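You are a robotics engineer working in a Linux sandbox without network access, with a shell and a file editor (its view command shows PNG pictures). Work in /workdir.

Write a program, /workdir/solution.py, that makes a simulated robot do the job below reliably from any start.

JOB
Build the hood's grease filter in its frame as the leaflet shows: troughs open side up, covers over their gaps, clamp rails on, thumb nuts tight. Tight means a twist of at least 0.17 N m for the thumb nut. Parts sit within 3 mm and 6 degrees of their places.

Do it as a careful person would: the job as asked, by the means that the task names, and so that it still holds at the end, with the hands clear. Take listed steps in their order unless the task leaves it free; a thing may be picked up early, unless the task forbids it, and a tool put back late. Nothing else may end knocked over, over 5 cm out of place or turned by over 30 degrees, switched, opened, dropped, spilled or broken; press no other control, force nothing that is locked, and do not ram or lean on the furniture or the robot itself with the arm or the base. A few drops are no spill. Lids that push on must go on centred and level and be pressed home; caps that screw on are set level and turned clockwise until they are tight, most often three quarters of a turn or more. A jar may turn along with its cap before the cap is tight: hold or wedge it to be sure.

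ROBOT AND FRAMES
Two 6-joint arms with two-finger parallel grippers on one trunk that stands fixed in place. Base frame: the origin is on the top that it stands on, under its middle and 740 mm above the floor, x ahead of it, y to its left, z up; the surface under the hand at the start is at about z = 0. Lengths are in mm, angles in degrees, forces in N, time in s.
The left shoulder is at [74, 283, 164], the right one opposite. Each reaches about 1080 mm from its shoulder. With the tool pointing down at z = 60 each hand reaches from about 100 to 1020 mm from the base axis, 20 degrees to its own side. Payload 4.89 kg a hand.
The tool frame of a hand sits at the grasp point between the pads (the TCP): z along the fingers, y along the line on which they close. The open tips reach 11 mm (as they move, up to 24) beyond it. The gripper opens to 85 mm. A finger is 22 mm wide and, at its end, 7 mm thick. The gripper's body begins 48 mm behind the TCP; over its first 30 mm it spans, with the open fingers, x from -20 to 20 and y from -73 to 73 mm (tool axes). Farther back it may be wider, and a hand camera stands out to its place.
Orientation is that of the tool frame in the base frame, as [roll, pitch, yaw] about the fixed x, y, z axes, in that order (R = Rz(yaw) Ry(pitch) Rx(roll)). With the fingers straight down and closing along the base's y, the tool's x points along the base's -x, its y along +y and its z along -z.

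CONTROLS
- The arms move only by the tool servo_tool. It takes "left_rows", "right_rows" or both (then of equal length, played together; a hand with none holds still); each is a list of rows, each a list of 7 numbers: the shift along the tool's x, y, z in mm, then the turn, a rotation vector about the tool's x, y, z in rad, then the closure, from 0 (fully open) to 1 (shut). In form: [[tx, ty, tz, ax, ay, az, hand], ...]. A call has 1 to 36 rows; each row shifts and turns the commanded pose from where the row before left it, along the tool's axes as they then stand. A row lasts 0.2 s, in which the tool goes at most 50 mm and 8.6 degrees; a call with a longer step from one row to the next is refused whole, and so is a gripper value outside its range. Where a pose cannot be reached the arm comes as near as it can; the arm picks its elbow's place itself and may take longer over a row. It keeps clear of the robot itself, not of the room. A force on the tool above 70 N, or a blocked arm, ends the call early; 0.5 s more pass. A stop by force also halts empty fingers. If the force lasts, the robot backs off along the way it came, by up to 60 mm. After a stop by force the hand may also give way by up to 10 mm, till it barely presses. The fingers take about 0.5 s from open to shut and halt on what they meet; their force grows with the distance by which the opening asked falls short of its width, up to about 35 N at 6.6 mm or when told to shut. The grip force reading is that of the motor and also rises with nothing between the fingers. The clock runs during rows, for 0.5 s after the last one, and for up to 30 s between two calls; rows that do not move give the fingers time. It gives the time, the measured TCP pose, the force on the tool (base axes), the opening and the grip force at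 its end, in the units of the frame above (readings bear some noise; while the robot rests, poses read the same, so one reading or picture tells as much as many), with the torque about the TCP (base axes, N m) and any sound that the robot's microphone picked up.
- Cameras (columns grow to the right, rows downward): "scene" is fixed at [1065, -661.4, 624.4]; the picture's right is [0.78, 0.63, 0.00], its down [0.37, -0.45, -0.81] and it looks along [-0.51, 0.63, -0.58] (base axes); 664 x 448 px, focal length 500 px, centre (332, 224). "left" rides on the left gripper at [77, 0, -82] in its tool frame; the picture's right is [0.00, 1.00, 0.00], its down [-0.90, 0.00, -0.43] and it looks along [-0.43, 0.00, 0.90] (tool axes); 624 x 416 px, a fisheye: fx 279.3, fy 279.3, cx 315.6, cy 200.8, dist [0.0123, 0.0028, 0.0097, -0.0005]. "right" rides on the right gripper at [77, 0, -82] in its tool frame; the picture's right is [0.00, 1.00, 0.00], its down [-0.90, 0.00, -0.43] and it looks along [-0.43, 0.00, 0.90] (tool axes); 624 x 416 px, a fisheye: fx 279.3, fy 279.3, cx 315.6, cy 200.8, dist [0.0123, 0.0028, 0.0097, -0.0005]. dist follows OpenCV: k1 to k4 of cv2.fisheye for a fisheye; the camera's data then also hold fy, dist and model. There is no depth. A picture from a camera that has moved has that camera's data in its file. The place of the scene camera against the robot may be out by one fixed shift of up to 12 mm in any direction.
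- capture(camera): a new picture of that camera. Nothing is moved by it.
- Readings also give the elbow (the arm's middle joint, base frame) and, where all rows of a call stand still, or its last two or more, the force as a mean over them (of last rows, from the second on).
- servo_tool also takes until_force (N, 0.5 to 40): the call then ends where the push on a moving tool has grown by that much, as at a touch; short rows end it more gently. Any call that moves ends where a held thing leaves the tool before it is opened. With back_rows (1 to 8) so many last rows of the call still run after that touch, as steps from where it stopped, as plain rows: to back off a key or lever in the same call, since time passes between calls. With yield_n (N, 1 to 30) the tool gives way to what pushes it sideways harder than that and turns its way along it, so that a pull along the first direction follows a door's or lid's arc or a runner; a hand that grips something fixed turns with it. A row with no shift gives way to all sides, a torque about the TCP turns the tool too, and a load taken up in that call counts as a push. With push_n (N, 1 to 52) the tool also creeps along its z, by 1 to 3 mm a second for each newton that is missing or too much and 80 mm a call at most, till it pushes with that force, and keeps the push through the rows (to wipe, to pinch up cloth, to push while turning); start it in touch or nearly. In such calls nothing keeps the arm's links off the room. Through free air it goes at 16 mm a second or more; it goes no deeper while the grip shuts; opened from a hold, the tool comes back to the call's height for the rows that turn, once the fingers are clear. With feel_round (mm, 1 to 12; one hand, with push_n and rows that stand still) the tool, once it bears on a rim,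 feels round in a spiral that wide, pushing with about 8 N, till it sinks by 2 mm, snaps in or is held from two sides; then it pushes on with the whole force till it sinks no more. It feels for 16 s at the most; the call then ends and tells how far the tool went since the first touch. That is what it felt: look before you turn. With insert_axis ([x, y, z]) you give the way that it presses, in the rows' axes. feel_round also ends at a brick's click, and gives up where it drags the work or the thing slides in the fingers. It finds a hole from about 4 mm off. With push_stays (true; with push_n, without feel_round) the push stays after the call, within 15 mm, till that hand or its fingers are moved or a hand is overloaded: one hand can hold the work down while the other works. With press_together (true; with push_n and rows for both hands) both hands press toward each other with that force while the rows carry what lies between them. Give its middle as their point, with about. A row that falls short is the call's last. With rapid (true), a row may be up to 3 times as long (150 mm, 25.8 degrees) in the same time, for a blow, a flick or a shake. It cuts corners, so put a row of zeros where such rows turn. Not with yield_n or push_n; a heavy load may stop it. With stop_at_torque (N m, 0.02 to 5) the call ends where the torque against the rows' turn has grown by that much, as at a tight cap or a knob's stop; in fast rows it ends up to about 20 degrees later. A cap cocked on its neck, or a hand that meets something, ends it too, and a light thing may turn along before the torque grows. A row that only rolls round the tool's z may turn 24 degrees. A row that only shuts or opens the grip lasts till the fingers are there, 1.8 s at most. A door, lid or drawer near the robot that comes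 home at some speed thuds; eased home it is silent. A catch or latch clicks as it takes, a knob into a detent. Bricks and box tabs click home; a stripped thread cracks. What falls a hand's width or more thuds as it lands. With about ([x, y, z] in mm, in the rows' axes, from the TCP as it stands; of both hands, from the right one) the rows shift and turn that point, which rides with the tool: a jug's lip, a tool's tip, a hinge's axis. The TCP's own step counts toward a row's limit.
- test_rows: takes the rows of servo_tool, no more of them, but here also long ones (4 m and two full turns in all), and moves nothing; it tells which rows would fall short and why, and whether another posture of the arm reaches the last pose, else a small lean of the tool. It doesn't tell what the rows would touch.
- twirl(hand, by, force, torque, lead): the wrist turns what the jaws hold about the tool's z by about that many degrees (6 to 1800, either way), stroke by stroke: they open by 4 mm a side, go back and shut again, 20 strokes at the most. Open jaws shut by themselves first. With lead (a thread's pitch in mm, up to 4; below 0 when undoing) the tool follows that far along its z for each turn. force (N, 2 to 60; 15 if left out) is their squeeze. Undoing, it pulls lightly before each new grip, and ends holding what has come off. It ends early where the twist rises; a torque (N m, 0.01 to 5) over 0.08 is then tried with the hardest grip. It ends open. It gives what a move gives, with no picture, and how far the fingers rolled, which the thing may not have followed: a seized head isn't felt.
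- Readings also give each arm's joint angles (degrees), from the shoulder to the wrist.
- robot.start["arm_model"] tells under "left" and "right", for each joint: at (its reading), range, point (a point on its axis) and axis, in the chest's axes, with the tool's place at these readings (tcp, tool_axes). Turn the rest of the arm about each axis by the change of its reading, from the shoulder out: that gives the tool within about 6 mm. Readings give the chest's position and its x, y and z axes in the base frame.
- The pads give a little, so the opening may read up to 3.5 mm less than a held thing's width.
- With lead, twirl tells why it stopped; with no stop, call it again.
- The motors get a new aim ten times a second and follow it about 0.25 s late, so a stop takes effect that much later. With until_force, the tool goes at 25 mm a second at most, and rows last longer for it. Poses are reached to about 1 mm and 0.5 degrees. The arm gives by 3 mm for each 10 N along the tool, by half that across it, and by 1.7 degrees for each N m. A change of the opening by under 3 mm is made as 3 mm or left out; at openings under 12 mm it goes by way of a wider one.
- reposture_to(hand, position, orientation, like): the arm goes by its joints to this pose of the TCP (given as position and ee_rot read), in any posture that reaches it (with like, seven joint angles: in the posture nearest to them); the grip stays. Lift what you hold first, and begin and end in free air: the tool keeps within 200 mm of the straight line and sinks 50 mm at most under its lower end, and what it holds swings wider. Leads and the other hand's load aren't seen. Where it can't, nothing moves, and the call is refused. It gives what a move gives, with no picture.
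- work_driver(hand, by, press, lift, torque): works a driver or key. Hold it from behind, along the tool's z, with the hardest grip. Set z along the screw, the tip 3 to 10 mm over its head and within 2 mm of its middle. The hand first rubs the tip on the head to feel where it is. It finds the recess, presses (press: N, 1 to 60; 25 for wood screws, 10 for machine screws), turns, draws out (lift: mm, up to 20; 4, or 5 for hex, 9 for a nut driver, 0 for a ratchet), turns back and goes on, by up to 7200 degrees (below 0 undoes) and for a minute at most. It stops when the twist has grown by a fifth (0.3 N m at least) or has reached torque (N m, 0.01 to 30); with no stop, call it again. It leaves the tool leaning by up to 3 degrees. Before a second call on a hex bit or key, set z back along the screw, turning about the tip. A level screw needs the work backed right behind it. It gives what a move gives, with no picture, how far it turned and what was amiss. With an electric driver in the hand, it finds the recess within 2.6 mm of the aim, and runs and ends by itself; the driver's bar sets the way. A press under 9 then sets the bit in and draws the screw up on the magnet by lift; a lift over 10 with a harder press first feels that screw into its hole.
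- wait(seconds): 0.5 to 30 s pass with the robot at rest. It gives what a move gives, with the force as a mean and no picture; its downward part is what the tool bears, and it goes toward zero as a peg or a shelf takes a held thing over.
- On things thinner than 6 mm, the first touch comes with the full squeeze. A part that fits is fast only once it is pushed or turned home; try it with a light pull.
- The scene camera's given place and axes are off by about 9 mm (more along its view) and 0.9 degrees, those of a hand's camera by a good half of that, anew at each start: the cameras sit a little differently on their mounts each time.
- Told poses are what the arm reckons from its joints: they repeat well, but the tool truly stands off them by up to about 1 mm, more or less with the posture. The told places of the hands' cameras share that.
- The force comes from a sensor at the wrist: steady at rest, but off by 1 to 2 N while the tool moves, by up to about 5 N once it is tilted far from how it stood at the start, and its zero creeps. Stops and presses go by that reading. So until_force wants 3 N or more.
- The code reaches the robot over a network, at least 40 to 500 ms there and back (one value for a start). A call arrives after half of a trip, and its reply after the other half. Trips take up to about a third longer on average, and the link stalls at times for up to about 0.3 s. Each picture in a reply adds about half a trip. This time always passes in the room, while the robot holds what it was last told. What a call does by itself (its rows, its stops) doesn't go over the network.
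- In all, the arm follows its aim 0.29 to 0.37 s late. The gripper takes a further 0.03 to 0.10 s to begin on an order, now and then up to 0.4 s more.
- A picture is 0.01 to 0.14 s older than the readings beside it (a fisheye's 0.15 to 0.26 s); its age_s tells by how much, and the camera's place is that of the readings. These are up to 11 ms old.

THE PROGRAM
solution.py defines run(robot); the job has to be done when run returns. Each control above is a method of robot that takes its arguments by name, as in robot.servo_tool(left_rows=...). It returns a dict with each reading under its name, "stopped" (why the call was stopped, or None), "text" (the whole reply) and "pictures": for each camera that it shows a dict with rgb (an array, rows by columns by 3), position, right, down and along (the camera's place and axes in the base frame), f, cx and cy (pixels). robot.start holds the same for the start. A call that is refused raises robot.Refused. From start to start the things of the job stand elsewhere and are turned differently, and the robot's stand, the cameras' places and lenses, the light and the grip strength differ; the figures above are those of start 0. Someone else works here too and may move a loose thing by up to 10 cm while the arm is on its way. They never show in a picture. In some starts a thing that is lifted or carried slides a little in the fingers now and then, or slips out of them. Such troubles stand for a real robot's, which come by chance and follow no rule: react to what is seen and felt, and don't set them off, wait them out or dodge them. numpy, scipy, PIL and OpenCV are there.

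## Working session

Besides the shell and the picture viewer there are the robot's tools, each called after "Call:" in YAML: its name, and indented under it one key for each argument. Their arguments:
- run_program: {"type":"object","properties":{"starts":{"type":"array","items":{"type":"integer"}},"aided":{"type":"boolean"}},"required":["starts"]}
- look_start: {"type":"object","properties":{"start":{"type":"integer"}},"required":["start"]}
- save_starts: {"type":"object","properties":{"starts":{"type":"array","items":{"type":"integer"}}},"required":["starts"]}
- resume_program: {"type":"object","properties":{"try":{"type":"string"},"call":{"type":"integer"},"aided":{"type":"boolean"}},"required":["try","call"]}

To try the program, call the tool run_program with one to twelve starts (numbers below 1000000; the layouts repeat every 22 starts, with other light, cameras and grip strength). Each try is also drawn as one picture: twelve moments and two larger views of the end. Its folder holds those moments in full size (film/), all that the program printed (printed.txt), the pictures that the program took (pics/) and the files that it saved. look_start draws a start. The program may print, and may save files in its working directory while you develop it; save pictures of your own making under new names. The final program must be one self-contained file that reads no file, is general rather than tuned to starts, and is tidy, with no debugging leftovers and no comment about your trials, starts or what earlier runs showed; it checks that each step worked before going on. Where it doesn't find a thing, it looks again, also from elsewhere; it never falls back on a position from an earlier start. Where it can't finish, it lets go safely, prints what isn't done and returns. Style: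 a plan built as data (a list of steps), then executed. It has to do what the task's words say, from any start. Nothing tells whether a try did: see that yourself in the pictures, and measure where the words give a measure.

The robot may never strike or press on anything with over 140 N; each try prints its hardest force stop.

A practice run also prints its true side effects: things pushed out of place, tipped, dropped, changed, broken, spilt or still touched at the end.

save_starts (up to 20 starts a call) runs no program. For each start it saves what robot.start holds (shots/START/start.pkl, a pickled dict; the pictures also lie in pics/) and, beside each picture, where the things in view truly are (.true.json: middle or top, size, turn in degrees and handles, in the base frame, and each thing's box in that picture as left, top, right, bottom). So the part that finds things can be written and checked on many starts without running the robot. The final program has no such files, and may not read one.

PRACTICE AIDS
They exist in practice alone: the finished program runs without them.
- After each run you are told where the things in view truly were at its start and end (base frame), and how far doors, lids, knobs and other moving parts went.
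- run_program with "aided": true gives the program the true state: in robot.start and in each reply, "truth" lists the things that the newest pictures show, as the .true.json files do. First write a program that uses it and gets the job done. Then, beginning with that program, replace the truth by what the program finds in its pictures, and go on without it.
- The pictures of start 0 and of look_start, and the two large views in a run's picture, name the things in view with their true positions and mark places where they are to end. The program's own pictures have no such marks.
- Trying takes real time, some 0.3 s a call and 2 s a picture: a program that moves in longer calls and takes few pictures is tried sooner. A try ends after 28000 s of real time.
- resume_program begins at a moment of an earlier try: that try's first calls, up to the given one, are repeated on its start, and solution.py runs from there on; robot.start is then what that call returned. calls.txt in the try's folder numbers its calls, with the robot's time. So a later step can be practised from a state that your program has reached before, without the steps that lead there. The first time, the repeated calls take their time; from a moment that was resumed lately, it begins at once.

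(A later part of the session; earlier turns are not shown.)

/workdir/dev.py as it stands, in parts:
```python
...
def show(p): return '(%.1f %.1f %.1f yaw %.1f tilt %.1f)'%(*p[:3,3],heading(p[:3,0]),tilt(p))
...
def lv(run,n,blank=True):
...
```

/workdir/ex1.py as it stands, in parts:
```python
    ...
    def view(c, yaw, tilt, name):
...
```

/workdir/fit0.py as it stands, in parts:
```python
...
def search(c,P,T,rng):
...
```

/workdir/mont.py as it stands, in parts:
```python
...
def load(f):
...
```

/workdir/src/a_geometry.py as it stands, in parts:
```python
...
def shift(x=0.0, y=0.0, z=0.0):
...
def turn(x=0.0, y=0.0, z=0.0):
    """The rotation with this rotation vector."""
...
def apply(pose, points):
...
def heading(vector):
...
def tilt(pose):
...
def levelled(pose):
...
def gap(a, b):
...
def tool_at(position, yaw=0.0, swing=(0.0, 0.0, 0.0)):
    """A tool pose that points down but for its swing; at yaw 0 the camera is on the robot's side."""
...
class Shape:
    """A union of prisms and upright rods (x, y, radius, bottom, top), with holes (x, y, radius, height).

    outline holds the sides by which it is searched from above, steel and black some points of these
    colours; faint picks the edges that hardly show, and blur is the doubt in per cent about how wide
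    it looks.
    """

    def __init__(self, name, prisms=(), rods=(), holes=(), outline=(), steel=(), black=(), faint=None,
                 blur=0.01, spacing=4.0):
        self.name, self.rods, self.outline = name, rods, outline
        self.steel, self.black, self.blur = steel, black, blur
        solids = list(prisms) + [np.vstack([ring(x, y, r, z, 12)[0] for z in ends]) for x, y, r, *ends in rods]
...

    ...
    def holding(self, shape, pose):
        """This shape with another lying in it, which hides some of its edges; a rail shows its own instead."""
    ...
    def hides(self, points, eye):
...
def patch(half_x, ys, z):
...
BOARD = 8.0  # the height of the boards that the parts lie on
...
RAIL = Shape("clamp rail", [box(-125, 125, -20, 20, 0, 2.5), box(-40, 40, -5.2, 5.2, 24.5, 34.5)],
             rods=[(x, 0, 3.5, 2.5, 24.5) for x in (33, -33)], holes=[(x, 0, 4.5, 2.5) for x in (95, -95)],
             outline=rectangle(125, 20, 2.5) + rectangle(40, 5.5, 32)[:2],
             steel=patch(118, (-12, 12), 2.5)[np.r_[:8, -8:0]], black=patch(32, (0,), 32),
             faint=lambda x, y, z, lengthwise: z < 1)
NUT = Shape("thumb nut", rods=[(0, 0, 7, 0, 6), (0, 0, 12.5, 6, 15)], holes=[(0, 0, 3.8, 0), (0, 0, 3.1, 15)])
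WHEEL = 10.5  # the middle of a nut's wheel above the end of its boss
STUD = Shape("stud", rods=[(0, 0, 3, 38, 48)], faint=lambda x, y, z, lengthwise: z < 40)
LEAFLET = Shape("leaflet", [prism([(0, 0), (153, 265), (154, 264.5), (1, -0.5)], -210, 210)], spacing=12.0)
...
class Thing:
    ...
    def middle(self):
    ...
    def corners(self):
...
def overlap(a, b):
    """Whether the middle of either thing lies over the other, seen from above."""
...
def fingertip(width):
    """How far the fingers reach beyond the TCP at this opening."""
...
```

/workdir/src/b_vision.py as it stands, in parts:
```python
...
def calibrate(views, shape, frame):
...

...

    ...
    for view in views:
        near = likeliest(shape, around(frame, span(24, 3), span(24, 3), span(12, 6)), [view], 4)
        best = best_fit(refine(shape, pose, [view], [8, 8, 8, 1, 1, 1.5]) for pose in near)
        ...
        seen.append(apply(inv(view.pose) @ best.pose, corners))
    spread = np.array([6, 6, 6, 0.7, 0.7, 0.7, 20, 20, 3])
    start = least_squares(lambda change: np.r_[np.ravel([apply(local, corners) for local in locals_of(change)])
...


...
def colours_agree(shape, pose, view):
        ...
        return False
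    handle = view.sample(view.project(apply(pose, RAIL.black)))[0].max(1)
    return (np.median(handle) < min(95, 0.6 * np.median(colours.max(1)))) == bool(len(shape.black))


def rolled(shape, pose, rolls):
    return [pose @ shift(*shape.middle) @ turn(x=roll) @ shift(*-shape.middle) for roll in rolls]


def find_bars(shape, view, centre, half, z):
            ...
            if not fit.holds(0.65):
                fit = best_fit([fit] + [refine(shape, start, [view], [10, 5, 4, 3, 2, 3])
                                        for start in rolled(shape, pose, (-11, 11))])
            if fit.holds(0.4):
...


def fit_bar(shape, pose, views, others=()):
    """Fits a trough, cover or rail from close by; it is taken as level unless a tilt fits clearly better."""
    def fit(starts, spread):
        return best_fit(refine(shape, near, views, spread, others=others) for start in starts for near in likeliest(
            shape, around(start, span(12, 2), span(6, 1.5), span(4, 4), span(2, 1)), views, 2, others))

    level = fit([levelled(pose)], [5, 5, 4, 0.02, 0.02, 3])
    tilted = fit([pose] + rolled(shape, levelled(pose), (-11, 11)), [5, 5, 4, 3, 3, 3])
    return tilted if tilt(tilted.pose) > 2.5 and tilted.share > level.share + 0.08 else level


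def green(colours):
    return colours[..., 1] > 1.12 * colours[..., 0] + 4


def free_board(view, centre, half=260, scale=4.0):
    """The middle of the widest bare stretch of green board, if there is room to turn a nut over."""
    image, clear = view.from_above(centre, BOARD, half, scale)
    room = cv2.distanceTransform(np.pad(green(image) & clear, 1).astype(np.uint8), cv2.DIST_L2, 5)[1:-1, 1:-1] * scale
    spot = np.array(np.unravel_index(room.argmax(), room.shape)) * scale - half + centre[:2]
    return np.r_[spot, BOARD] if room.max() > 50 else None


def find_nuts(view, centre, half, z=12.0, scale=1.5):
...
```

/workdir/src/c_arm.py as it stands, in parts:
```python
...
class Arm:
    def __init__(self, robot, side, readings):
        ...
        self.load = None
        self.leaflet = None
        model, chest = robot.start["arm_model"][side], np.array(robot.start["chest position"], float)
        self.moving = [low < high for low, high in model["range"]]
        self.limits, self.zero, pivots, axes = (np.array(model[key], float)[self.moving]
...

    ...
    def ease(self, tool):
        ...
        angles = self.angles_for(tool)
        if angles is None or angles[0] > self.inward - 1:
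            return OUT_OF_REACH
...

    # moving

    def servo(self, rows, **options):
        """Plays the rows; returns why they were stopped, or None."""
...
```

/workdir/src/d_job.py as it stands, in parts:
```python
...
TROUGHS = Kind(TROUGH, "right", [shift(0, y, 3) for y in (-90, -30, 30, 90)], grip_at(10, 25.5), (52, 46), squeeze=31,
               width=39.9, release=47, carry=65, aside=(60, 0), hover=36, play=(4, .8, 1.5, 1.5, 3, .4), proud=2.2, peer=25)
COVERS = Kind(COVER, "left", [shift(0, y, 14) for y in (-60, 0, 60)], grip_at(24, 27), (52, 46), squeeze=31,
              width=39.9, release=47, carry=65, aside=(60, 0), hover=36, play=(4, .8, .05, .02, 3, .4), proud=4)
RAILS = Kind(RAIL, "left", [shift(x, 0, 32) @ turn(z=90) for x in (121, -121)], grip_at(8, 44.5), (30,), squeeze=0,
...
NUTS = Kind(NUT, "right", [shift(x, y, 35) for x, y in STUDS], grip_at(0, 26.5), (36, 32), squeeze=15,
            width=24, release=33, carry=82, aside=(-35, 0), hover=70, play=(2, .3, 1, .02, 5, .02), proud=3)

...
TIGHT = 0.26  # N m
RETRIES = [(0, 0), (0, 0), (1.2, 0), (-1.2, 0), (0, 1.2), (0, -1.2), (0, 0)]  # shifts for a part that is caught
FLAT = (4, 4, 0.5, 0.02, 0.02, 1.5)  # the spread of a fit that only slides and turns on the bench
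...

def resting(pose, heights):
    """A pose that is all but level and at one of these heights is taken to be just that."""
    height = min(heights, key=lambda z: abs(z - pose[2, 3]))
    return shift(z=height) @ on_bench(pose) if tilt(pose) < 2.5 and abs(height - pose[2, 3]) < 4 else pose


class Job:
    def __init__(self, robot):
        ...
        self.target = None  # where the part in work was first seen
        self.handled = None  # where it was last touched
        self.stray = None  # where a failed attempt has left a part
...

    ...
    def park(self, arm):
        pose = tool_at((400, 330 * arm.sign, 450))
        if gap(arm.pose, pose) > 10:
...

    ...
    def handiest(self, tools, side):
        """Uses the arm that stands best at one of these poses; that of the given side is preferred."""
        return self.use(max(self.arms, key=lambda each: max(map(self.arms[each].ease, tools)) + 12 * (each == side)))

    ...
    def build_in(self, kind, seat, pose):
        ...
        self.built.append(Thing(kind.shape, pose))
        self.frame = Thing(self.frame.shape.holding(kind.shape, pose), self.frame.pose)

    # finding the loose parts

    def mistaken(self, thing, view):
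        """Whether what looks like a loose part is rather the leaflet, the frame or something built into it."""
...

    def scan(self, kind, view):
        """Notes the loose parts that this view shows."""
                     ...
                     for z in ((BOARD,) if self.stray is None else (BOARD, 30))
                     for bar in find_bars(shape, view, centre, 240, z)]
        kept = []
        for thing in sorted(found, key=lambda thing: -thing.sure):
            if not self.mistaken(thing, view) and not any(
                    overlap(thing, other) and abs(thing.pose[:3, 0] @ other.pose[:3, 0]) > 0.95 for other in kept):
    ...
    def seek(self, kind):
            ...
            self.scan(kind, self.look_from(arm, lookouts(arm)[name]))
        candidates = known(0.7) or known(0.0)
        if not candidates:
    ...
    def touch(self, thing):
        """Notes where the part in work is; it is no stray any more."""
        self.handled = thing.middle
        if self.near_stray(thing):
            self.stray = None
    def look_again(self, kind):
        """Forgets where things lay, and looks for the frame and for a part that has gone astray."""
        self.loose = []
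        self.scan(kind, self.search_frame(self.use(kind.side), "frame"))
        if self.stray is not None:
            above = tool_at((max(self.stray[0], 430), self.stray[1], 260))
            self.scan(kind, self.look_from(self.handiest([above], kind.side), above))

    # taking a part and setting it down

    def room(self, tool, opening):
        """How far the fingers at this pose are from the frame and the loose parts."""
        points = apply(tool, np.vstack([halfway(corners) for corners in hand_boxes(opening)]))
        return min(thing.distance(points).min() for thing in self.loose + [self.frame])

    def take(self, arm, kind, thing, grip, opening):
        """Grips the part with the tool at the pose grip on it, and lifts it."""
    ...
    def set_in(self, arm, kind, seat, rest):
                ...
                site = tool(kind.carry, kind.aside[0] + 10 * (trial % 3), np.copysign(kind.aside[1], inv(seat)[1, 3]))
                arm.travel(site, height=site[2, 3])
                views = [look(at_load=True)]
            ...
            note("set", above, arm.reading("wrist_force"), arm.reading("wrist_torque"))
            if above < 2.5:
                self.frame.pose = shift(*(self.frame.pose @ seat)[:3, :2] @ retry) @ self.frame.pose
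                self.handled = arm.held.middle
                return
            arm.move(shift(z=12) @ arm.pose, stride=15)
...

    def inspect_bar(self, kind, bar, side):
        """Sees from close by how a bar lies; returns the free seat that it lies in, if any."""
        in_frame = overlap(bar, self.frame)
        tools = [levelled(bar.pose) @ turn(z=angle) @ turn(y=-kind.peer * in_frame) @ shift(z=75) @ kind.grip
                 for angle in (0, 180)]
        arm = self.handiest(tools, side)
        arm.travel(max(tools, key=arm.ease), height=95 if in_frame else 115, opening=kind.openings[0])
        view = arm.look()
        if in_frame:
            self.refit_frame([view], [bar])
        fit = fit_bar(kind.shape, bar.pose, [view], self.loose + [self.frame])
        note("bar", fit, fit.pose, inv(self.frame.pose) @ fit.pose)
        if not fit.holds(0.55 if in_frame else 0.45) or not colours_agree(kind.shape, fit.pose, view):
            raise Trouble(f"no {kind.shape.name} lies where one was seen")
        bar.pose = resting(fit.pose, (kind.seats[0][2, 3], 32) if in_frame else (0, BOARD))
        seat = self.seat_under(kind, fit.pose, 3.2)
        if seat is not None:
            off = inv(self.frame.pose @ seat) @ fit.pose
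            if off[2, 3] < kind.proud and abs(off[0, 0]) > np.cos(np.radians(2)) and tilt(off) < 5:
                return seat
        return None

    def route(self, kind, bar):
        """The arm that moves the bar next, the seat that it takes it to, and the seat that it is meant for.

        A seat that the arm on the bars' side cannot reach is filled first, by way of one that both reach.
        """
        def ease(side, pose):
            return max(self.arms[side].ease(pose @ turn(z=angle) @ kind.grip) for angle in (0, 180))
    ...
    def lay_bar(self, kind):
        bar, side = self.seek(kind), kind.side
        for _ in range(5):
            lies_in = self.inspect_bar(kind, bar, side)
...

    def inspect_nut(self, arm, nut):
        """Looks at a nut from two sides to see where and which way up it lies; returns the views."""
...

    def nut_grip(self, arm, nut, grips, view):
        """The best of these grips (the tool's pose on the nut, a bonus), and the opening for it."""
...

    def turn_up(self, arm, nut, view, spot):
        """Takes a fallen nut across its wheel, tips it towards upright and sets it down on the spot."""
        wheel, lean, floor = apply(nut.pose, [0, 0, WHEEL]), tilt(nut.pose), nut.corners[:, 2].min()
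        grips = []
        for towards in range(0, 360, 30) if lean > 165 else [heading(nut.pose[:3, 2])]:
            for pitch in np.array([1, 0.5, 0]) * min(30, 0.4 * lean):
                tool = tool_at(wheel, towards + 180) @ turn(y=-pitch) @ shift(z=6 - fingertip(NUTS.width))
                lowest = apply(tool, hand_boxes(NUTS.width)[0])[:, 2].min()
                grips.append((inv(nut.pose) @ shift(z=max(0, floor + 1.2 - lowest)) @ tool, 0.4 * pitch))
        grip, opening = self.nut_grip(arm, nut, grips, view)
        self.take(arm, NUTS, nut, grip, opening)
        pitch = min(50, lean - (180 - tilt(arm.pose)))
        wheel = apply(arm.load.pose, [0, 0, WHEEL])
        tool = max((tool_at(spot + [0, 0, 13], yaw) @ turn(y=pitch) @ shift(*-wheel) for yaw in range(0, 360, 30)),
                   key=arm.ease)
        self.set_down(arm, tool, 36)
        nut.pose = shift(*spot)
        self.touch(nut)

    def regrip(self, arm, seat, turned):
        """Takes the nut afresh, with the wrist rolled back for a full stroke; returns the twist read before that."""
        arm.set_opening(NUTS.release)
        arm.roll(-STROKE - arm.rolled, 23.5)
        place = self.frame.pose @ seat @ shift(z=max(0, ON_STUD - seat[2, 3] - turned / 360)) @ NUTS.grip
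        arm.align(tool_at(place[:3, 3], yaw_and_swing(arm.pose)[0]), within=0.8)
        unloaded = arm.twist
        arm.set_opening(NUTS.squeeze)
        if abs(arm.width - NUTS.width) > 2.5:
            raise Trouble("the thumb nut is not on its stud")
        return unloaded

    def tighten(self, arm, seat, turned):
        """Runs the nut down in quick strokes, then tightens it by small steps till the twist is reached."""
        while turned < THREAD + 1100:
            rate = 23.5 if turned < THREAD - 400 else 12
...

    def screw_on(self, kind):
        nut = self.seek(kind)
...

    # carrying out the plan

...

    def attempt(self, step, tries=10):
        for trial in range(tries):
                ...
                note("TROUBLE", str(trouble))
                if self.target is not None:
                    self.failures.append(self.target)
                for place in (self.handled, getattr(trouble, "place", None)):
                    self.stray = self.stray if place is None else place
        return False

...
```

```bash
cd /workdir && cp -r src src_v2 && python3 - <<'E'
import re
def sub(f,a,b,n=1):
    s=open(f).read(); assert s.count(a)==n,(f,a,s.count(a)); open(f,'w').write(s.replace(a,b))
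G,V,C,J=['src/'+x for x in ('a_geometry.py','b_vision.py','c_arm.py','d_job.py')]
sub(G,'STUD = Shape("stud", rods=[(0, 0, 3, 38, 48)], faint=lambda x, y, z, lengthwise: z < 40)',
 'STUD = Shape("stud", rods=[(0, 0, 3, 39, 47)], holes=[(0, 0, 2.1, 48)], faint=lambda x, y, z, lengthwise: z < 47.5)')
# vision
sub(V,'around(frame, span(24, 3), span(24, 3), span(12, 6))','around(frame, span(30, 3), span(30, 3), span(18, 6))')
sub(V,'spread = np.array([6, 6, 6, 0.7, 0.7, 0.7, 20, 20, 3])','spread = np.array([7, 7, 9, 0.7, 0.7, 0.7, 20, 20, 3])')
sub(V,'''    handle = view.sample(view.project(apply(pose, RAIL.black)))[0].max(1)
    return (np.median(handle) < min(95, 0.6 * np.median(colours.max(1)))) == bool(len(shape.black))


def rolled(shape, pose, rolls):
    return [pose @ shift(*shape.middle) @ turn(x=roll) @ shift(*-shape.middle) for roll in rolls]
''','''    handle, plate = np.median(view.sample(view.project(apply(pose, HANDLE)))[0].max(1)), np.median(colours.max(1))
    return handle < 0.7 * plate if shape is RAIL else handle > min(95, 0.6 * plate)


def tipped(shape, pose, rolls=(-11, 11), pitches=(0,)):
    return [pose @ shift(*shape.middle) @ turn(roll, pitch) @ shift(*-shape.middle) for roll in rolls for pitch in pitches]
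''')
sub(V,'''                fit = best_fit([fit] + [refine(shape, start, [view], [10, 5, 4, 3, 2, 3])
                                        for start in rolled(shape, pose, (-11, 11))])''',
'''                fit = best_fit([fit] + [refine(shape, start, [view], [10, 5, 6, 3, 4, 3])
                                        for start in tipped(shape, pose) + tipped(shape, pose, (0,), (-14, 14))])''')
s=open(V).read(); a=s.index('def fit_bar('); b=s.index('def green(')
s=s[:a]+'''def fit_bar(shape, pose, views, others=()):
    """Fits a trough, cover or rail from close by; it is taken as level unless a tilt fits clearly better.

    With more than one view it is also sought higher, lower and resting on something with one end.
    """
    def fit(starts, spread):
        def best(poses):
            return best_fit(refine(shape, near, views, spread, others=others) for near in poses)

        first = best(near for start in starts for near in [start, *likeliest(
            shape, around(start, span(12, 3), span(6, 1.5), span(4, 4), span(3, 1.5)), views, 2, others)])
        # The long edges do not tell where it lies along itself.
        return best_fit([first, best(around(first.pose, (-12, -6, 6, 12)))])

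    flats, slants = [levelled(pose)], [pose] + tipped(shape, levelled(pose))
    if len(views) > 1:
        flats = around(flats[0], zs=span(12, 12))
        slants += [start for flat in flats for start in tipped(shape, flat, span(16, 16), span(18, 9))]
    level, tilted = fit(flats, [5, 5, 4, 0.02, 0.02, 3]), fit(slants, [6, 5, 6, 4, 4, 3])
    return tilted if tilt(tilted.pose) > 2.5 and tilted.share > level.share + 0.08 else level


'''+s[b:]
s+='''

def fit_screwed_nut(views, seat):
    """The pose of a nut that stands on the stud of this seat, at any height on its thread."""
    near = likeliest(NUT, around(seat, span(2, 1), span(2, 1), np.arange(0, 10)), views, 3)
    best = max((refine(NUT, pose, views, [1, 1, 3, 0.02, 0.02, 0.01], (3, 2, 1.5)) for pose in near),
               key=lambda fit: fit.share)
    return best if best.share > 0.35 else None
'''
open(V,'w').write(s)
# geometry: the handle's points are no part of Shape any more
sub(G,'''    outline holds the sides by which it is searched from above, steel and black some points of these
    colours; faint picks the edges that hardly show, and blur is the doubt in per cent about how wide
    it looks.''','''    outline holds the sides by which it is searched from above, and steel some points of bare steel;
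    faint picks the edges that hardly show, and blur is the doubt in per cent about how wide it looks.''')
sub(G,'''outline=(), steel=(), black=(), faint=None,
                 blur=0.01, spacing=4.0):''','''outline=(), steel=(), faint=None, blur=0.01, spacing=4.0):''')
sub(G,'self.steel, self.black, self.blur = steel, black, blur','self.steel, self.blur = steel, blur')
sub(G,'''[np.r_[:8, -8:0]], black=patch(32, (0,), 32),
             faint=lambda x, y, z, lengthwise: z < 1)''','''[np.r_[:8, -8:0]], faint=lambda x, y, z, lengthwise: z < 1)
HANDLE = patch(32, (0,), 32)  # points on the black handle of a rail''')
# arm
sub(C,'if angles is None or angles[0] > self.inward - 1:','if angles is None or angles[0] > self.inward - 1 or self.sign * tool[1, 3] < -280:')
# job
sub(J,'release=47, carry=65, aside=(60, 0), hover=36, play=(4, .8, 1.5, 1.5, 3, .4), proud=2.2, peer=25)',
      'release=47, carry=65, aside=(60, 0), hover=36, play=(4, .8, 1.5, 1.5, 3, .4), proud=4, peer=25)')
sub(J,'play=(4, .8, .05, .02, 3, .4), proud=4)','play=(4, .8, .05, .02, 3, .4), proud=5)')
sub(J,'play=(2, .3, 1, .02, 5, .02), proud=3)','play=(2, .3, 1, .02, 5, .02), proud=2.5)')
sub(J,'RETRIES = [(0, 0), (0, 0), (1.2, 0), (-1.2, 0), (0, 1.2), (0, -1.2), (0, 0)]','RETRIES = [(0, 0), (0, 0), (1, 0), (-1, 0), (0, 1), (0, -1), (0, 0)]')
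sub(J,'if above < 2.5:','if above < kind.proud:')
sub(J,'tool_at((400, 330 * arm.sign, 450))','tool_at((430, 470 * arm.sign, 400))')
sub(J,'''        """Uses the arm that stands best at one of these poses; that of the given side is preferred."""
        return self.use(max(self.arms, key=lambda each: max(map(self.arms[each].ease, tools)) + 12 * (each == side)))''',
'''        """Uses the arm of the given side, unless only the other reaches one of these poses."""
        return self.use(max(self.arms, key=lambda each: (self.arms[each].reaches(tools), each == side)))''')
sub(C,'''    # moving

''','''    def reaches(self, tools):
        return any(self.ease(tool) > OUT_OF_REACH for tool in tools)

    # moving

''')
sub(J,'''def resting(pose, heights):
    """A pose that is all but level and at one of these heights is taken to be just that."""
    height = min(heights, key=lambda z: abs(z - pose[2, 3]))
    return shift(z=height) @ on_bench(pose) if tilt(pose) < 2.5 and abs(height - pose[2, 3]) < 4 else pose
''','''def rests(pose, heights):
    return tilt(pose) < 2.5 and any(abs(z - pose[2, 3]) < 4 for z in heights)


def resting(pose, heights):
    """A pose that is all but level and at one of these heights is taken to be just that."""
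    return shift(z=min(heights, key=lambda z: abs(z - pose[2, 3]))) @ on_bench(pose) if rests(pose, heights) else pose
''')
sub(J,'''        self.leaflet = None

    # the arms' turns''','''        self.before = None  # a view of the frame from before the work on this part
        self.leaflet = None

    # the arms' turns''')
sub(J,'''        self.frame = Thing(self.frame.shape.holding(kind.shape, pose), self.frame.pose)
''','''        self.frame = Thing(self.frame.shape.holding(kind.shape, pose), self.frame.pose)
        self.before = None
''')
s=open(J).read(); a=s.index('    def mistaken('); b=s.index('    def scan(')
s=s[:a]+'''    def newness(self, bar, view):
        """How much better a bar fits this view than the one from the same place before the work on it."""
        if self.before is None or gap(view.pose, self.before.pose) > 10:
            return 0.0
        now, then = (refine(bar.shape, bar.pose, [each], (.5, .5, .5, .3, .3, .3), (2, 1.5)) for each in (view, self.before))
        return now.share - then.share

    def mistaken(self, thing, view):
        """Whether what looks like a loose part is rather the leaflet, the frame or something built into it."""
        if self.leaflet and LEAFLET.hides(apply(inv(self.leaflet.pose), [thing.middle]),
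                                          apply(inv(self.leaflet.pose), view.pose[:3, 3]))[0]:
            return True
        if thing.shape is NUT or not overlap(thing, self.frame):
            return not 100 < thing.middle[0] < 740
        return self.newness(thing, view) < 0.17

'''+s[b:]
open(J,'w').write(s)
sub(J,'''                     for bar in find_bars(shape, view, centre, 240, z)]
''','''                     for bar in find_bars(shape, view, centre, 240, z)]
            for bar in found:
                bar.sure += max(0.0, self.newness(bar, view))
''')
sub(J,'candidates = known(0.7) or known(0.0)','candidates = known(0.7) or known(-np.inf)')
sub(J,'''        self.scan(kind, self.search_frame(self.use(kind.side), "frame"))
        if self.stray is not None:
            above = tool_at((max(self.stray[0], 430), self.stray[1], 260))
            self.scan(kind, self.look_from(self.handiest([above], kind.side), above))
''','''        if self.stray is not None:
            above = tool_at((max(self.stray[0], 430), self.stray[1], 260))
            self.scan(kind, self.look_from(self.handiest([above], kind.side), above))
        self.scan(kind, self.search_frame(self.use(kind.side), "frame"))
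''')
sub(J,'''        """How far the fingers at this pose are from the frame and the loose parts."""''','''        """How far the fingers at this pose are from the frame, the leaflet and the loose parts."""''')
sub(J,'for thing in self.loose + [self.frame])\n\n    def take','for thing in self.loose + [self.frame, self.leaflet] if thing)\n\n    def take')
sub(J,'arm.travel(site, height=site[2, 3])','arm.travel(site, height=site[2, 3] + 2 * tilt(arm.held.pose))')
s=open(J).read(); a=s.index('    def inspect_bar('); b=s.index('    def route(')
s=s[:a]+'''    def inspect_bar(self, kind, bar, side):
        """Sees from close by how a bar lies; returns the free seat that it lies in, if any."""
        in_frame, flat = overlap(bar, self.frame), levelled(bar.pose)
        heights = (kind.seats[0][2, 3], 32) if in_frame else (0, BOARD)
        along = [flat @ turn(z=angle) @ turn(y=-kind.peer * in_frame) @ shift(z=75) @ kind.grip for angle in (0, 180)]
        across = [flat @ turn(z=angle) @ grip_at(0, 125) for angle in (90, -90)]
        arm, views = self.handiest(along, side), []
        for tools in (along, across):
            arm.travel(max(tools, key=arm.ease), height=95 if in_frame else 115, opening=kind.openings[0])
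            views.append(arm.look())
            if in_frame:
                self.refit_frame(views, [bar])
            fit = fit_bar(kind.shape, bar.pose, views, self.loose + [self.frame])
            note("bar", fit, fit.pose, inv(self.frame.pose) @ fit.pose)
            if fit.holds(0.6) and rests(fit.pose, heights) or not arm.reaches(across):
                break
        known = any(gap(self.frame.pose @ part.pose, fit.pose) < 8 for part in self.built)
        if known or not fit.holds(0.5 if in_frame else 0.45) or not colours_agree(kind.shape, fit.pose, views[0]):
            raise Trouble(f"no {kind.shape.name} lies where one was seen")
        bar.pose = resting(fit.pose, heights)
        seat = self.seat_under(kind, fit.pose, 3.2)
        if seat is not None:
            off = inv(self.frame.pose @ seat) @ fit.pose
            if off[2, 3] < kind.proud and abs(off[0, 0]) > np.cos(np.radians(2)) and tilt(off) < 5:
                return seat
        return None

'''+s[b:]
open(J,'w').write(s)
sub(J,'''        bar, side = self.seek(kind), kind.side
''','''        if self.before is None:
            arm = self.use(kind.side)
            self.before = self.look_from(arm, lookouts(arm)["frame"])
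        bar, side = self.seek(kind), kind.side
''')
E
grep -n "proud" src/d_job.py
```

```text
20:    proud: float  # how far above its seat it may seem to be when it lies in it
29:               width=39.9, release=47, carry=65, aside=(60, 0), hover=36, play=(4, .8, 1.5, 1.5, 3, .4), proud=4, peer=25)
31:              width=39.9, release=47, carry=65, aside=(60, 0), hover=36, play=(4, .8, .05, .02, 3, .4), proud=5)
33:             width=12, release=20, carry=82, aside=(0, 40), hover=52, play=(4, 1, 2, 1, 3, 1), proud=4)
35:            width=24, release=33, carry=82, aside=(-35, 0), hover=70, play=(2, .3, 1, .02, 5, .02), proud=2.5)
332:            if above < kind.proud:
374:            if off[2, 3] < kind.proud and abs(off[0, 0]) > np.cos(np.radians(2)) and tilt(off) < 5:
```

```bash
cd /workdir && python3 - <<'E'
def sub(f,a,b,n=1):
    s=open(f).read(); assert s.count(a)==n,(f,a,s.count(a)); open(f,'w').write(s.replace(a,b))
def rep(f,a,b,new):
    s=open(f).read(); i=s.index(a); j=s.index(b,i); open(f,'w').write(s[:i]+new+s[j:])
G,V,C,J=['src/'+x for x in ('a_geometry.py','b_vision.py','c_arm.py','d_job.py')]
sub(J,'self.handled = None  # where it was last touched','self.handled = None  # that part as it was last touched')
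sub(J,'self.handled = thing.middle\n','self.handled = Thing(thing.shape, thing.pose)\n')
sub(J,'self.handled = arm.held.middle\n','self.handled = arm.held\n')
sub(J,'''        """Forgets where things lay, and looks for the frame and for a part that has gone astray."""
        self.loose = []
''','''        """Looks for a part that has gone astray, and for the frame."""
''')
sub(J,'''                if self.target is not None:
                    self.failures.append(self.target)
                for place in (self.handled, getattr(trouble, "place", None)):
                    self.stray = self.stray if place is None else place
''','''                self.take_stock(getattr(trouble, "place", None))
''')
sub(J,'''    def attempt(self, step, tries=10):''','''    def take_stock(self, lost_at):
        """Notes where a failed attempt has left its part, and forgets where the others lay."""
        self.loose = []
        if self.target is not None:
            self.failures.append(self.target)
        if lost_at is not None:
            self.stray = lost_at
        elif self.handled:
            self.stray, self.loose = self.handled.middle, [self.handled]

    def attempt(self, step, tries=10):''')
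rep(J,'    def inspect_nut(','    def nut_grip(','''    def stud_at(self, wheel):
        """The seat of the stud, if any, that a nut with its wheel at this place is on."""
        local = apply(inv(self.frame.pose), wheel)
        return next((seat for seat in NUTS.seats if norm((local - seat[:3, 3])[:2]) < 9 and local[2] > 28), None)

    def inspect_nut(self, arm, nut):
        """Looks at a nut from two sides to see where and which way up it lies; returns the views."""
        place = nut.middle
        pairs = [[tool_at((max(place[0], 310), place[1], 105), yaw + step) for step in (0, side)]
                 for yaw in np.arange(0, 360, 40) + 15 * len(self.failures) for side in (80, -80)]
        views, spots = [], []
        for tool in max(pairs, key=lambda pair: 1.5 * arm.ease(pair[0]) + arm.ease(pair[1])):
            arm.travel(tool, height=105, opening=NUTS.openings[0])
            views.append(arm.look())
            seen = [spot.middle for spot in find_nuts(views[-1], place, 60, place[2])]
            if not seen:
                raise Trouble("no thumb nut lies where one was seen")
            spots.append(min(seen, key=lambda spot: norm(spot - (spots[0] if spots else place))))
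        wheel, off = meeting(views, spots)
        seat = self.stud_at(wheel)
        fit = fit_nut(views, wheel, [self.frame]) if seat is None else fit_screwed_nut(views, self.frame.pose @ seat)
        note("nut", wheel, off, fit, fit and fit.pose)
        if fit is None or off > 6:
            raise Trouble("no thumb nut lies where one was seen")
        nut.pose = resting(shift(*fit.pose[:3, 3]) if tilt(fit.pose) < 4 else fit.pose, (0, BOARD))
        return views

''')
rep(J,'    def turn_up(','    def regrip(','''    def turn_up(self, arm, nut, view, spot):
        """Takes a nut across its wheel with the tool leaning, tips it towards upright and sets it down on the spot."""
        wheel, lean, floor = apply(nut.pose, [0, 0, WHEEL]), tilt(nut.pose), nut.corners[:, 2].min()
        pitches = np.array([-1, -0.5, 0]) * min(30, 0.4 * lean) if lean > 20 else [25, 30]
        yaws = ({heading(nut.pose[:3, 2]) + 180 + off: -1.5 * abs(off) for off in span(12, 6)} if 20 < lean < 165
                else dict.fromkeys(range(0, 360, 15), 0))
        grips = []
        for yaw, bonus in yaws.items():
            for pitch in pitches:
                tool = tool_at(wheel, yaw) @ turn(y=pitch) @ shift(z=6 - fingertip(NUTS.width))
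                lowest = apply(tool, hand_boxes(NUTS.width)[0])[:, 2].min()
                grips.append((inv(nut.pose) @ shift(z=max(0, floor + 1.2 - lowest)) @ tool, bonus - 0.4 * pitch))
        grip, opening = self.nut_grip(arm, nut, grips, view)
        self.take(arm, NUTS, nut, grip, opening)
        pitch = min(50, lean + np.degrees(np.arcsin(arm.pose[2, 0])))
        wheel = apply(arm.load.pose, [0, 0, WHEEL])
        tool = max((tool_at(spot + [0, 0, 13], yaw) @ turn(y=pitch) @ shift(*-wheel) for yaw in range(0, 360, 30)),
                   key=arm.ease)
        self.set_down(arm, tool, 36)
        nut.pose = shift(*spot)
        self.touch(nut)

    def make_ready(self, arm, nut):
        """Sees to it that the nut stands upright where the upright tool can take it; returns a view of it."""
        spot = None
        for _ in range(5):
            view = self.inspect_nut(arm, nut)[-1]
            if tilt(nut.pose) < 20 and arm.reaches(nut.pose @ turn(z=yaw) @ NUTS.grip for yaw in (0, 90, 180, 270)):
                return view
            spot = self.bare_spot(arm) if spot is None else spot
            self.turn_up(arm, nut, view, spot)
        raise Trouble("the thumb nut does not stay upright")

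''')
rep(J,'    def screw_on(','    # carrying out the plan','''    def put_on_stud(self, arm, nut, view):
        """Sets an upright nut on a free stud; returns that seat."""
        grip, opening = self.nut_grip(arm, nut, [(turn(z=yaw) @ NUTS.grip, 0) for yaw in range(0, 360, 20)], view)
        nut.pose = nut.pose @ grip @ inv(NUTS.grip)
        self.take(arm, NUTS, nut, NUTS.grip, opening)
        seat = max(self.free[NUTS], key=lambda seat: arm.sign * (self.frame.pose @ seat)[1, 3])
        start = arm.rolled_back(tool_at(apply(self.frame.pose @ seat, [0, 0, 35])), STROKE - 10)
        self.set_in(arm, NUTS, seat @ turn(z=heading((inv(self.frame.pose) @ start)[:3, 0])), ON_STUD)
        arm.load = None
        if tilt(arm.pose) < 178.5:
            self.regrip(arm, seat, 0.0)
        return seat

    def take_up(self, arm, nut, seat):
        """Grips a nut that is already on its stud; returns how far it has been turned."""
        if not any(seat is free for free in self.free[NUTS]):
            raise Trouble("the thumb nut that was seen is tight already")
        self.touch(nut)
        self.frame.pose = shift(*(nut.pose - self.frame.pose @ seat)[:2, 3]) @ self.frame.pose
        tool = arm.rolled_back(nut.pose @ NUTS.grip, STROKE)
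        arm.travel(tool @ shift(z=-APPROACH), opening=NUTS.openings[0])
        arm.feel_towards(tool)
        turned = 360 * np.clip(ON_STUD + 1 - nut.pose[2, 3], 0, 6)
        self.regrip(arm, seat, turned)
        return turned

    def screw_on(self, kind):
        nut = self.seek(kind)
        arm = self.handiest([tool_at((*nut.middle[:2], 40), yaw) for yaw in (0, 90, 180, 270)], kind.side)
        view = self.make_ready(arm, nut)
        seat = self.stud_at(nut.middle)
        if seat is None:
            seat, turned = self.put_on_stud(arm, nut, view), 0.0
        else:
            turned = self.take_up(arm, nut, seat)
        self.tighten(arm, seat, turned)
        nut.pose = self.frame.pose @ seat
        self.inspect_nut(arm, nut)
        off = inv(self.frame.pose @ seat) @ nut.pose
        note("final nut", off)
        if norm(off[:2, 3]) > 4 or abs(off[2, 3]) > 3.5:
            raise Trouble("the thumb nut is not down on its rail")
        self.build_in(kind, seat, seat)

''')
E
./mk.sh && python3 chk.py; cat t20.py | head -30
```

```text
1610 solution.py
undefined {}
attrs set()
unused ['curve', '__getattr__']
long [1550, 1558, 1559, 1576, 1582, 1595, 1597]
from dev import *
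import re
S=Shape("stud", rods=[(0, 0, 3, 39, 47)], holes=[(0,0,2.1,48)], faint=lambda x, y, z, lengthwise: z < 47.5)
RET=RETRIES
for run in sorted(glob.glob('runs/01[13]_*')):
    name=os.path.basename(run); L=[l.split() for l in open(run+'/log.txt')]
    site=None;k=0
    for i,w in enumerate(L):
        if len(w)<4: continue
        if w[3]=='grip': site=int(w[1][1:])+1;k=0
        if w[3]=='stud':
            nxt=L[i+1]
            if nxt[3]=='stop:': nxt=L[i+2]
            if nxt[3]!='set': continue
            above=float(nxt[4]); n=int(w[1][1:])
            if above>7: continue
            vs=[lv(name,site),lv(name,n)]
            for v in vs: v.blank(v.held.corners)
            v=vs[1]; F=v.frame.pose; sh=v.frame.shape
            F=best_fit(refine(sh,p,vs,FLAT,(4,3,2,1.5)) for p in likeliest(sh,around(F,span(8,2),span(8,2),yaws=span(2,1)),vs,2)).pose
            seat=min(NUTS.seats,key=lambda s:norm((F@s-v.held.pose)[:2,3])); st=F@shift(*seat[:2,3])
            old=refine(STUD,st,vs,(1.5,1.5,.05,.02,.02,.02),(4,3,2,1.5)); new=refine(S,st,vs,(1.5,1.5,.05,.02,.02,.02),(4,3,2,1.5))
            one=[refine(S,st,[x],(1.5,1.5,.05,.02,.02,.02),(4,3,2,1.5)) for x in vs]
            R=v.d['tool'][:2,:2].T  # base -> tool
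            T=lambda a:np.round(R@(a-st)[:2,3],1)
            aim=T(old.pose)+np.array(RET[k])*[1,-1]
            print(name[-3:],n,'above %.1f'%above,'old',T(old.pose),'new',T(new.pose),'%.2f'%new.share,T(one[0].pose),T(one[1].pose),'| aim-new',np.round(aim-T(new.pose),1),'aim-frame',np.round(aim,1)); k+=1
```

```bash
cd /workdir && cat > t30.py <<'E'
from t21 import *
res=[]
for run,p,l,ps in events('01[13]_*','nut'):
    wheel=np.array(eval(re.search(r'\[[^\]]*\]',l).group(0)))
    if wheel[2]<28: continue
    vs=[lv(run,p-1),lv(run,p)]; F=vs[1].frame.pose; loc=apply(inv(F),wheel)
    seat=next((s for s in NUTS.seats if norm((loc-s[:3,3])[:2])<9),None)
    T=[t for t in vs[1].truth if t['name']=='thumb nut' and norm(np.array(t['centre'][:2])-wheel[:2])<15]
    if seat is None: print(run,p,'no stud',loc,T and T[0]['centre']); continue
    f=fit_screwed_nut(vs,F@seat)
    print(run[-3:],p,'loc z %.1f'%loc[2],None if f is None else ('%.2f'%f.share,(inv(F@seat)@f.pose)[:3,3].round(1)),T and (T[0]['centre'][2]-43,T[0].get('tilt')))
E
python3 t30.py
```

```text
t88 89 loc z 45.0 ('0.82', array([0.3, 0.3, 0.5])) (0.0, 0)
t88 94 loc z 37.5 ('0.83', array([-0.3,  0.6,  0.3])) (0.0, 0)
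t88 99 loc z 39.0 ('0.79', array([-0.2,  0.5,  0.1])) (0.0, 0)
115 72 loc z 40.2 ('0.49', array([0.2, 1.1, 1.3])) (0.0, 0)
115 74 loc z 44.8 ('0.67', array([-0.3,  0.2,  1.3])) (0.0, 0)
115 78 loc z 37.9 ('0.58', array([-0.1,  0.5,  1.1])) (0.0, 0)
115 136 loc z 38.4 ('0.58', array([0.3, 1.1, 2. ])) (0.0, 0)
115 143 loc z 38.5 ('0.83', array([0.4, 0.1, 1.2])) (0.0, 0)
115 145 loc z 47.2 ('0.67', array([-1. ,  0.6,  1.2])) (0.0, 0)
115 158 loc z 38.5 ('0.55', array([-0.5, -0.1,  1.3])) (0.0, 0)
115 160 loc z 47.3 ('0.62', array([-1. ,  0.5,  1.1])) (0.0, 0)
118 76 loc z 39.5 ('0.70', array([ 0.1, -0.6,  1.2])) (0.0, 0)
118 78 loc z 49.3 ('0.90', array([0.5, 0.5, 1.6])) (0.0, 0)
118 88 loc z 40.4 ('0.94', array([ 0.2, -0.7,  1.2])) (0.0, 0)
118 90 loc z 46.6 ('0.94', array([-0.2, -0.2,  1.1])) (0.0, 0)
118 100 loc z 38.9 ('0.91', array([ 0.4, -0.7,  1.9])) (0.0, 0)
118 102 loc z 45.4 ('0.84', array([ 0.3, -0. ,  1.3])) (0.0, 0)
118 104 loc z 47.3 ('0.87', array([ 0.5, -0.2,  1.5])) (0.0, 0)
118 122 loc z 46.6 ('0.85', array([ 0.3, -0.5,  1.7])) (0.0, 0)
118 124 loc z 46.1 ('0.92', array([-0.3, -0.7,  1.9])) (0.0, 0)
125 93 loc z 37.5 ('0.69', array([-0.3, -0.4,  1.1])) (0.0, 0)
125 95 loc z 46.8 ('0.66', array([0.2, 0.1, 1.2])) (0.0, 0)
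125 101 loc z 38.3 ('0.77', array([-0.5, -0.1,  1.5])) (0.0, 0)
125 107 loc z 38.4 ('0.80', array([0.9, 0. , 1.1])) (0.0, 0)
125 109 loc z 46.7 ('0.66', array([0.1, 0.4, 1.1])) (0.0, 0)
125 111 loc z 39.6 ('0.81', array([ 0.7, -0.3,  1.3])) (0.0, 0)
125 136 loc z 44.7 ('0.75', array([1.8, 1.4, 7.4])) (5.0, 1)
125 138 loc z 52.1 ('0.64', array([ 0.1, -0.5,  7. ])) (5.0, 1)
131 94 loc z 39.7 ('0.90', array([0.1, 0.3, 1. ])) (0.0, 0)
131 96 loc z 48.5 ('0.76', array([-0. , -0.1,  0.5])) (0.0, 0)
131 108 loc z 36.2 ('0.83', array([ 0.5, -1.1,  0.6])) (0.0, 0)
131 116 loc z 55.9 ('0.88', array([ 2.3, -0.8,  9.2])) (8.0, 2)
131 122 loc z 42.1 ('0.85', array([ 2.3, -0.8,  9. ])) (8.0, 2)
131 141 loc z 46.2 ('0.86', array([ 2.2, -1.7,  8.6])) (8.0, 2)
131 143 loc z 54.0 ('0.86', array([0.3, 0.1, 8.9])) (7.0, 2)
131 162 loc z 42.5 ('0.87', array([ 2.1, -1. ,  8.4])) (7.0, 2)
131 164 loc z 51.7 ('0.87', array([0.5, 0.4, 8.4])) (7.0, 2)
131 170 loc z 53.5 ('0.88', array([ 2.8, -0.3,  8.7])) (7.0, 2)
131 172 loc z 55.7 ('0.86', array([ 0.2, -0.2,  8.6])) (7.0, 2)
```

```bash
cd /workdir && cat > t31.py <<'E'
from t21 import *
import collections
rows=collections.defaultdict(list); T0=0;n=0
for run,p,l,ps in events('013_*','bar'):
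    v=lv(run,p); k=kind_of(v)
    if k is NUTS or (run.endswith('121') and p>26 and p<50): continue
    old=poseof(ps[0]); oldshare=float(l.split()[6][:-1])
    T=[t for t in v.truth if k.shape.name.split()[-1] in t['name'] and 'board' not in t['name'] and norm(np.array(t['centre'][:2])-old[:2,3])<25]
    if not T: continue
    T=T[0]; inf=overlap(Thing(k.shape,old),v.frame)
    start=shift(*T['centre'][:2],T['foot_top_z'][0])@turn(z=T['yaw'])
    if start[:3,0]@old[:3,0]<0: start=start@turn(z=180)
    st=start if inf else start@shift(3,1.5,0)
    t=time.time(); f=fit_bar(k.shape,st,[v],v.loose+[v.frame]); T0+=time.time()-t;n+=1
    heights = (k.seats[0][2, 3], 32) if inf else (0, BOARD)
    ok=f.holds(0.6) and rests(f.pose,heights)
    e=(inv(start)@f.pose)[:3,3]
    rows[k.shape.name,inf].append([*e,f.share,ok])
    if not ok or abs(e[0])>2: print(run[-3:],p,k.shape.name,inf,'%.2f %.2f %.2f'%(f.lengthwise,f.crosswise,f.share),e.round(1),'tilt %.1f'%tilt(f.pose),T['foot_top_z'],colours_agree(k.shape,f.pose,v))
for k,r in rows.items(): r=np.array(r); print(k,len(r),r.mean(0).round(2),r.std(0).round(2))
print(T0/n)
E
python3 t31.py
```

```text
115 18 trough True 0.95 1.00 0.96 [-2.4 -0.8 12.8] tilt 7.0 [3.0, 47.0] True
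115 39 cover False 0.93 0.97 0.94 [ 1.2  0.4 -2. ] tilt 3.0 [8.0, 26.0] True
115 60 clamp rail True 0.69 0.68 0.69 [-0.6 -0.5  4.4] tilt 0.0 [32.0, 67.0] True
118 13 trough True 0.92 0.94 0.92 [-4.   0.   0.1] tilt 0.0 [3.0, 21.0] True
118 18 trough True 0.94 0.74 0.93 [ 1.9 -0.4 12.8] tilt 6.6 [3.0, 47.0] True
118 38 cover True 0.87 0.83 0.86 [ 2.5 -0.1  3.6] tilt 0.0 [14.0, 32.0] True
121 18 trough True 0.97 1.00 0.97 [-3.8 -0.7 11.6] tilt 7.0 [3.0, 47.0] True
121 51 trough True 0.84 0.00 0.84 [-0.  -0.4 -1. ] tilt 0.0 [3.0, 21.0] True
122 18 trough True 0.89 1.00 0.90 [ 1.2 -0.5 12.6] tilt 7.0 [3.0, 47.0] True
122 49 cover True 0.95 1.00 0.96 [ 5.9 -0.6  1.8] tilt 3.1 [14.0, 32.0] True
125 18 trough True 0.82 0.97 0.83 [-3.8  0.  13. ] tilt 6.6 [3.0, 47.0] True
125 36 cover False 0.86 0.94 0.88 [ 1.   0.7 -1.2] tilt 2.8 [8.0, 26.0] True
125 68 cover True 0.92 0.94 0.92 [-0.3  0.4  4.1] tilt 0.0 [14.0, 32.0] True
125 73 clamp rail True 0.73 0.68 0.72 [ 1.1 -0.8  1.5] tilt 2.8 [32.0, 67.0] True
125 75 clamp rail False 0.81 0.69 0.76 [0.3 5.4 4.5] tilt 13.7 [0.0, 44.0] True
131 21 trough True 0.93 1.00 0.94 [-2.9  0.  13. ] tilt 6.7 [3.0, 47.0] True
('trough', False) 25 [ 0.35 -0.21  0.65  0.96  1.  ] [0.83 0.45 0.31 0.03 0.  ]
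('trough', True) 31 [-0.76 -0.11  3.68  0.89  0.77] [1.4  0.73 4.45 0.08 0.42]
('cover', False) 15 [-0.01  0.71  0.79  0.87  0.87] [0.9  0.46 1.35 0.06 0.34]
('cover', True) 14 [ 0.59 -0.56  2.33  0.91  0.86] [1.7  0.8  0.82 0.03 0.35]
('clamp rail', False) 9 [-0.12  0.6   0.78  0.79  0.89] [0.94 1.82 1.41 0.04 0.31]
('clamp rail', True) 9 [-0.18 -0.25  0.56  0.67  0.78] [0.67 0.99 1.52 0.03 0.42]
0.46680187484593066
```

```bash
cd /workdir && python3 - <<'E'
def sub(f,a,b,n=1):
    s=open(f).read(); assert s.count(a)==n,(f,a,s.count(a)); open(f,'w').write(s.replace(a,b))
def rep(f,a,b,new):
    s=open(f).read(); i=s.index(a); j=s.index(b,i); open(f,'w').write(s[:i]+new+s[j:])
G,V,C,J=['src/'+x for x in ('a_geometry.py','b_vision.py','c_arm.py','d_job.py')]
rep(J,'    def inspect_bar(','    def route(','''    def lies_down(self, kind, seat, pose):
        """Whether a bar is down and straight in this seat; the frame then holds it in place along itself."""
        off = inv(self.frame.pose @ seat) @ pose
        return abs(off[2, 3]) < kind.proud and tilt(off) < 4 and abs(off[1, 3]) < 3 and abs(off[1, 0]) < 0.035

    def inspect_bar(self, kind, bar, side):
        """Sees from close by how a bar lies; returns the free seat that it lies in, if any."""
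        in_frame, flat = overlap(bar, self.frame), levelled(bar.pose)
        heights = (kind.seats[0][2, 3], 32) if in_frame else (0, BOARD)
        along = [flat @ turn(z=angle) @ turn(y=-kind.peer * in_frame) @ shift(z=75) @ kind.grip for angle in (0, 180)]
        across = [flat @ turn(z=angle) @ grip_at(0, 125) for angle in (90, -90)]
        arm, views = self.handiest(along, side), []
        for tools in (along, across):
            arm.travel(max(tools, key=arm.ease), height=95 if in_frame else 115, opening=kind.openings[0])
            views.append(arm.look())
            if in_frame:
                self.refit_frame(views, [bar])
            fit = fit_bar(kind.shape, bar.pose, views, self.loose + [self.frame])
            note("bar", fit, fit.pose, inv(self.frame.pose) @ fit.pose)
            likely = colours_agree(kind.shape, fit.pose, views[0])
            seat = self.seat_under(kind, fit.pose, 14)
            if likely and fit.lengthwise > 0.5 and seat is not None and self.lies_down(kind, seat, fit.pose):
                off = on_bench(inv(self.frame.pose @ seat) @ fit.pose)
                off[:2, 3] = off[:2, 3].clip(-1.5, 1.5)
                bar.pose = self.frame.pose @ seat @ off
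                return seat
            if fit.holds(0.6) and rests(fit.pose, heights) and seat is None or not arm.reaches(across):
                break
        built = any(gap(self.frame.pose @ part.pose, fit.pose) < 14 for part in self.built)
        if built or not likely or not fit.holds(0.5 if in_frame else 0.45):
            raise Trouble(f"no {kind.shape.name} lies where one was seen")
        bar.pose = resting(fit.pose, heights)
        return None

''')
E
cat > t32.py <<'E'
from t21 import *
from t7 import r
import collections
rows=collections.defaultdict(list)
for run,p,l,ps in events('013_*','bar'):
    v=lv(run,p); k=kind_of(v)
    if k is NUTS or (run.endswith('121') and p>26 and p<50): continue
    old=poseof(ps[0])
    if not overlap(Thing(k.shape,old),v.frame): continue
    T=[t for t in v.truth if k.shape.name.split()[-1] in t['name'] and 'board' not in t['name'] and norm(np.array(t['centre'][:2])-old[:2,3])<25]
    j=Job(r); j.frame=v.frame; seat=j.seat_under(k,old,25)
    if seat is None: continue
    bar=Thing(k.shape,v.frame.pose@seat)
    import dev; dev.note=lambda *a:None
    j.refit_frame([v],[bar])
    f=fit_bar(k.shape,bar.pose,[v],v.loose+[j.frame]); off=inv(j.frame.pose@seat)@f.pose
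    ok=f.lengthwise>.5 and j.lies_down(k,seat,f.pose) and colours_agree(k.shape,f.pose,v)
    true=T and T[0]['foot_top_z'][1]-T[0]['foot_top_z'][0]<(37 if k is RAILS else 20) and abs(T[0]['foot_top_z'][0]-seat[2,3])<1.5
    rows[k.shape.name,bool(true)].append([*off[:3,3],tilt(off),np.degrees(abs(off[1,0])),f.lengthwise])
    if bool(ok)!=bool(true): print(run[-3:],p,k.shape.name,ok,true,'%.2f %.2f'%(f.lengthwise,f.crosswise),show(off),colours_agree(k.shape,f.pose,v))
for k,x in rows.items(): x=np.array(x); print(k,len(x),'min',x.min(0).round(1),'max',x.max(0).round(1))
E
python3 t32.py
```

```text
121 54 trough False True 0.59 1.00 (1.5 0.3 5.6 yaw -0.2 tilt 0.0) True
121 58 trough False True 0.97 0.77 (1.4 1.8 6.1 yaw -0.1 tilt 8.3) True
('trough', True) 25 min [-24.4  -0.7  -1.7   0.    0.    0.6] max [3.9 1.8 6.1 8.3 0.4 1. ]
('trough', False) 6 min [-5.4 -1.  11.2  5.6  0.1  0.8] max [ 4.8  0.5 13.   6.9  0.5  1. ]
('cover', True) 14 min [-1.2 -1.1 -0.1  0.   0.   0.8] max [1.2 1.8 2.4 0.  0.4 1. ]
('clamp rail', True) 9 min [-1.3 -1.  -0.8  0.   0.   0.6] max [0.7 0.7 3.4 3.  0.4 0.8]
```

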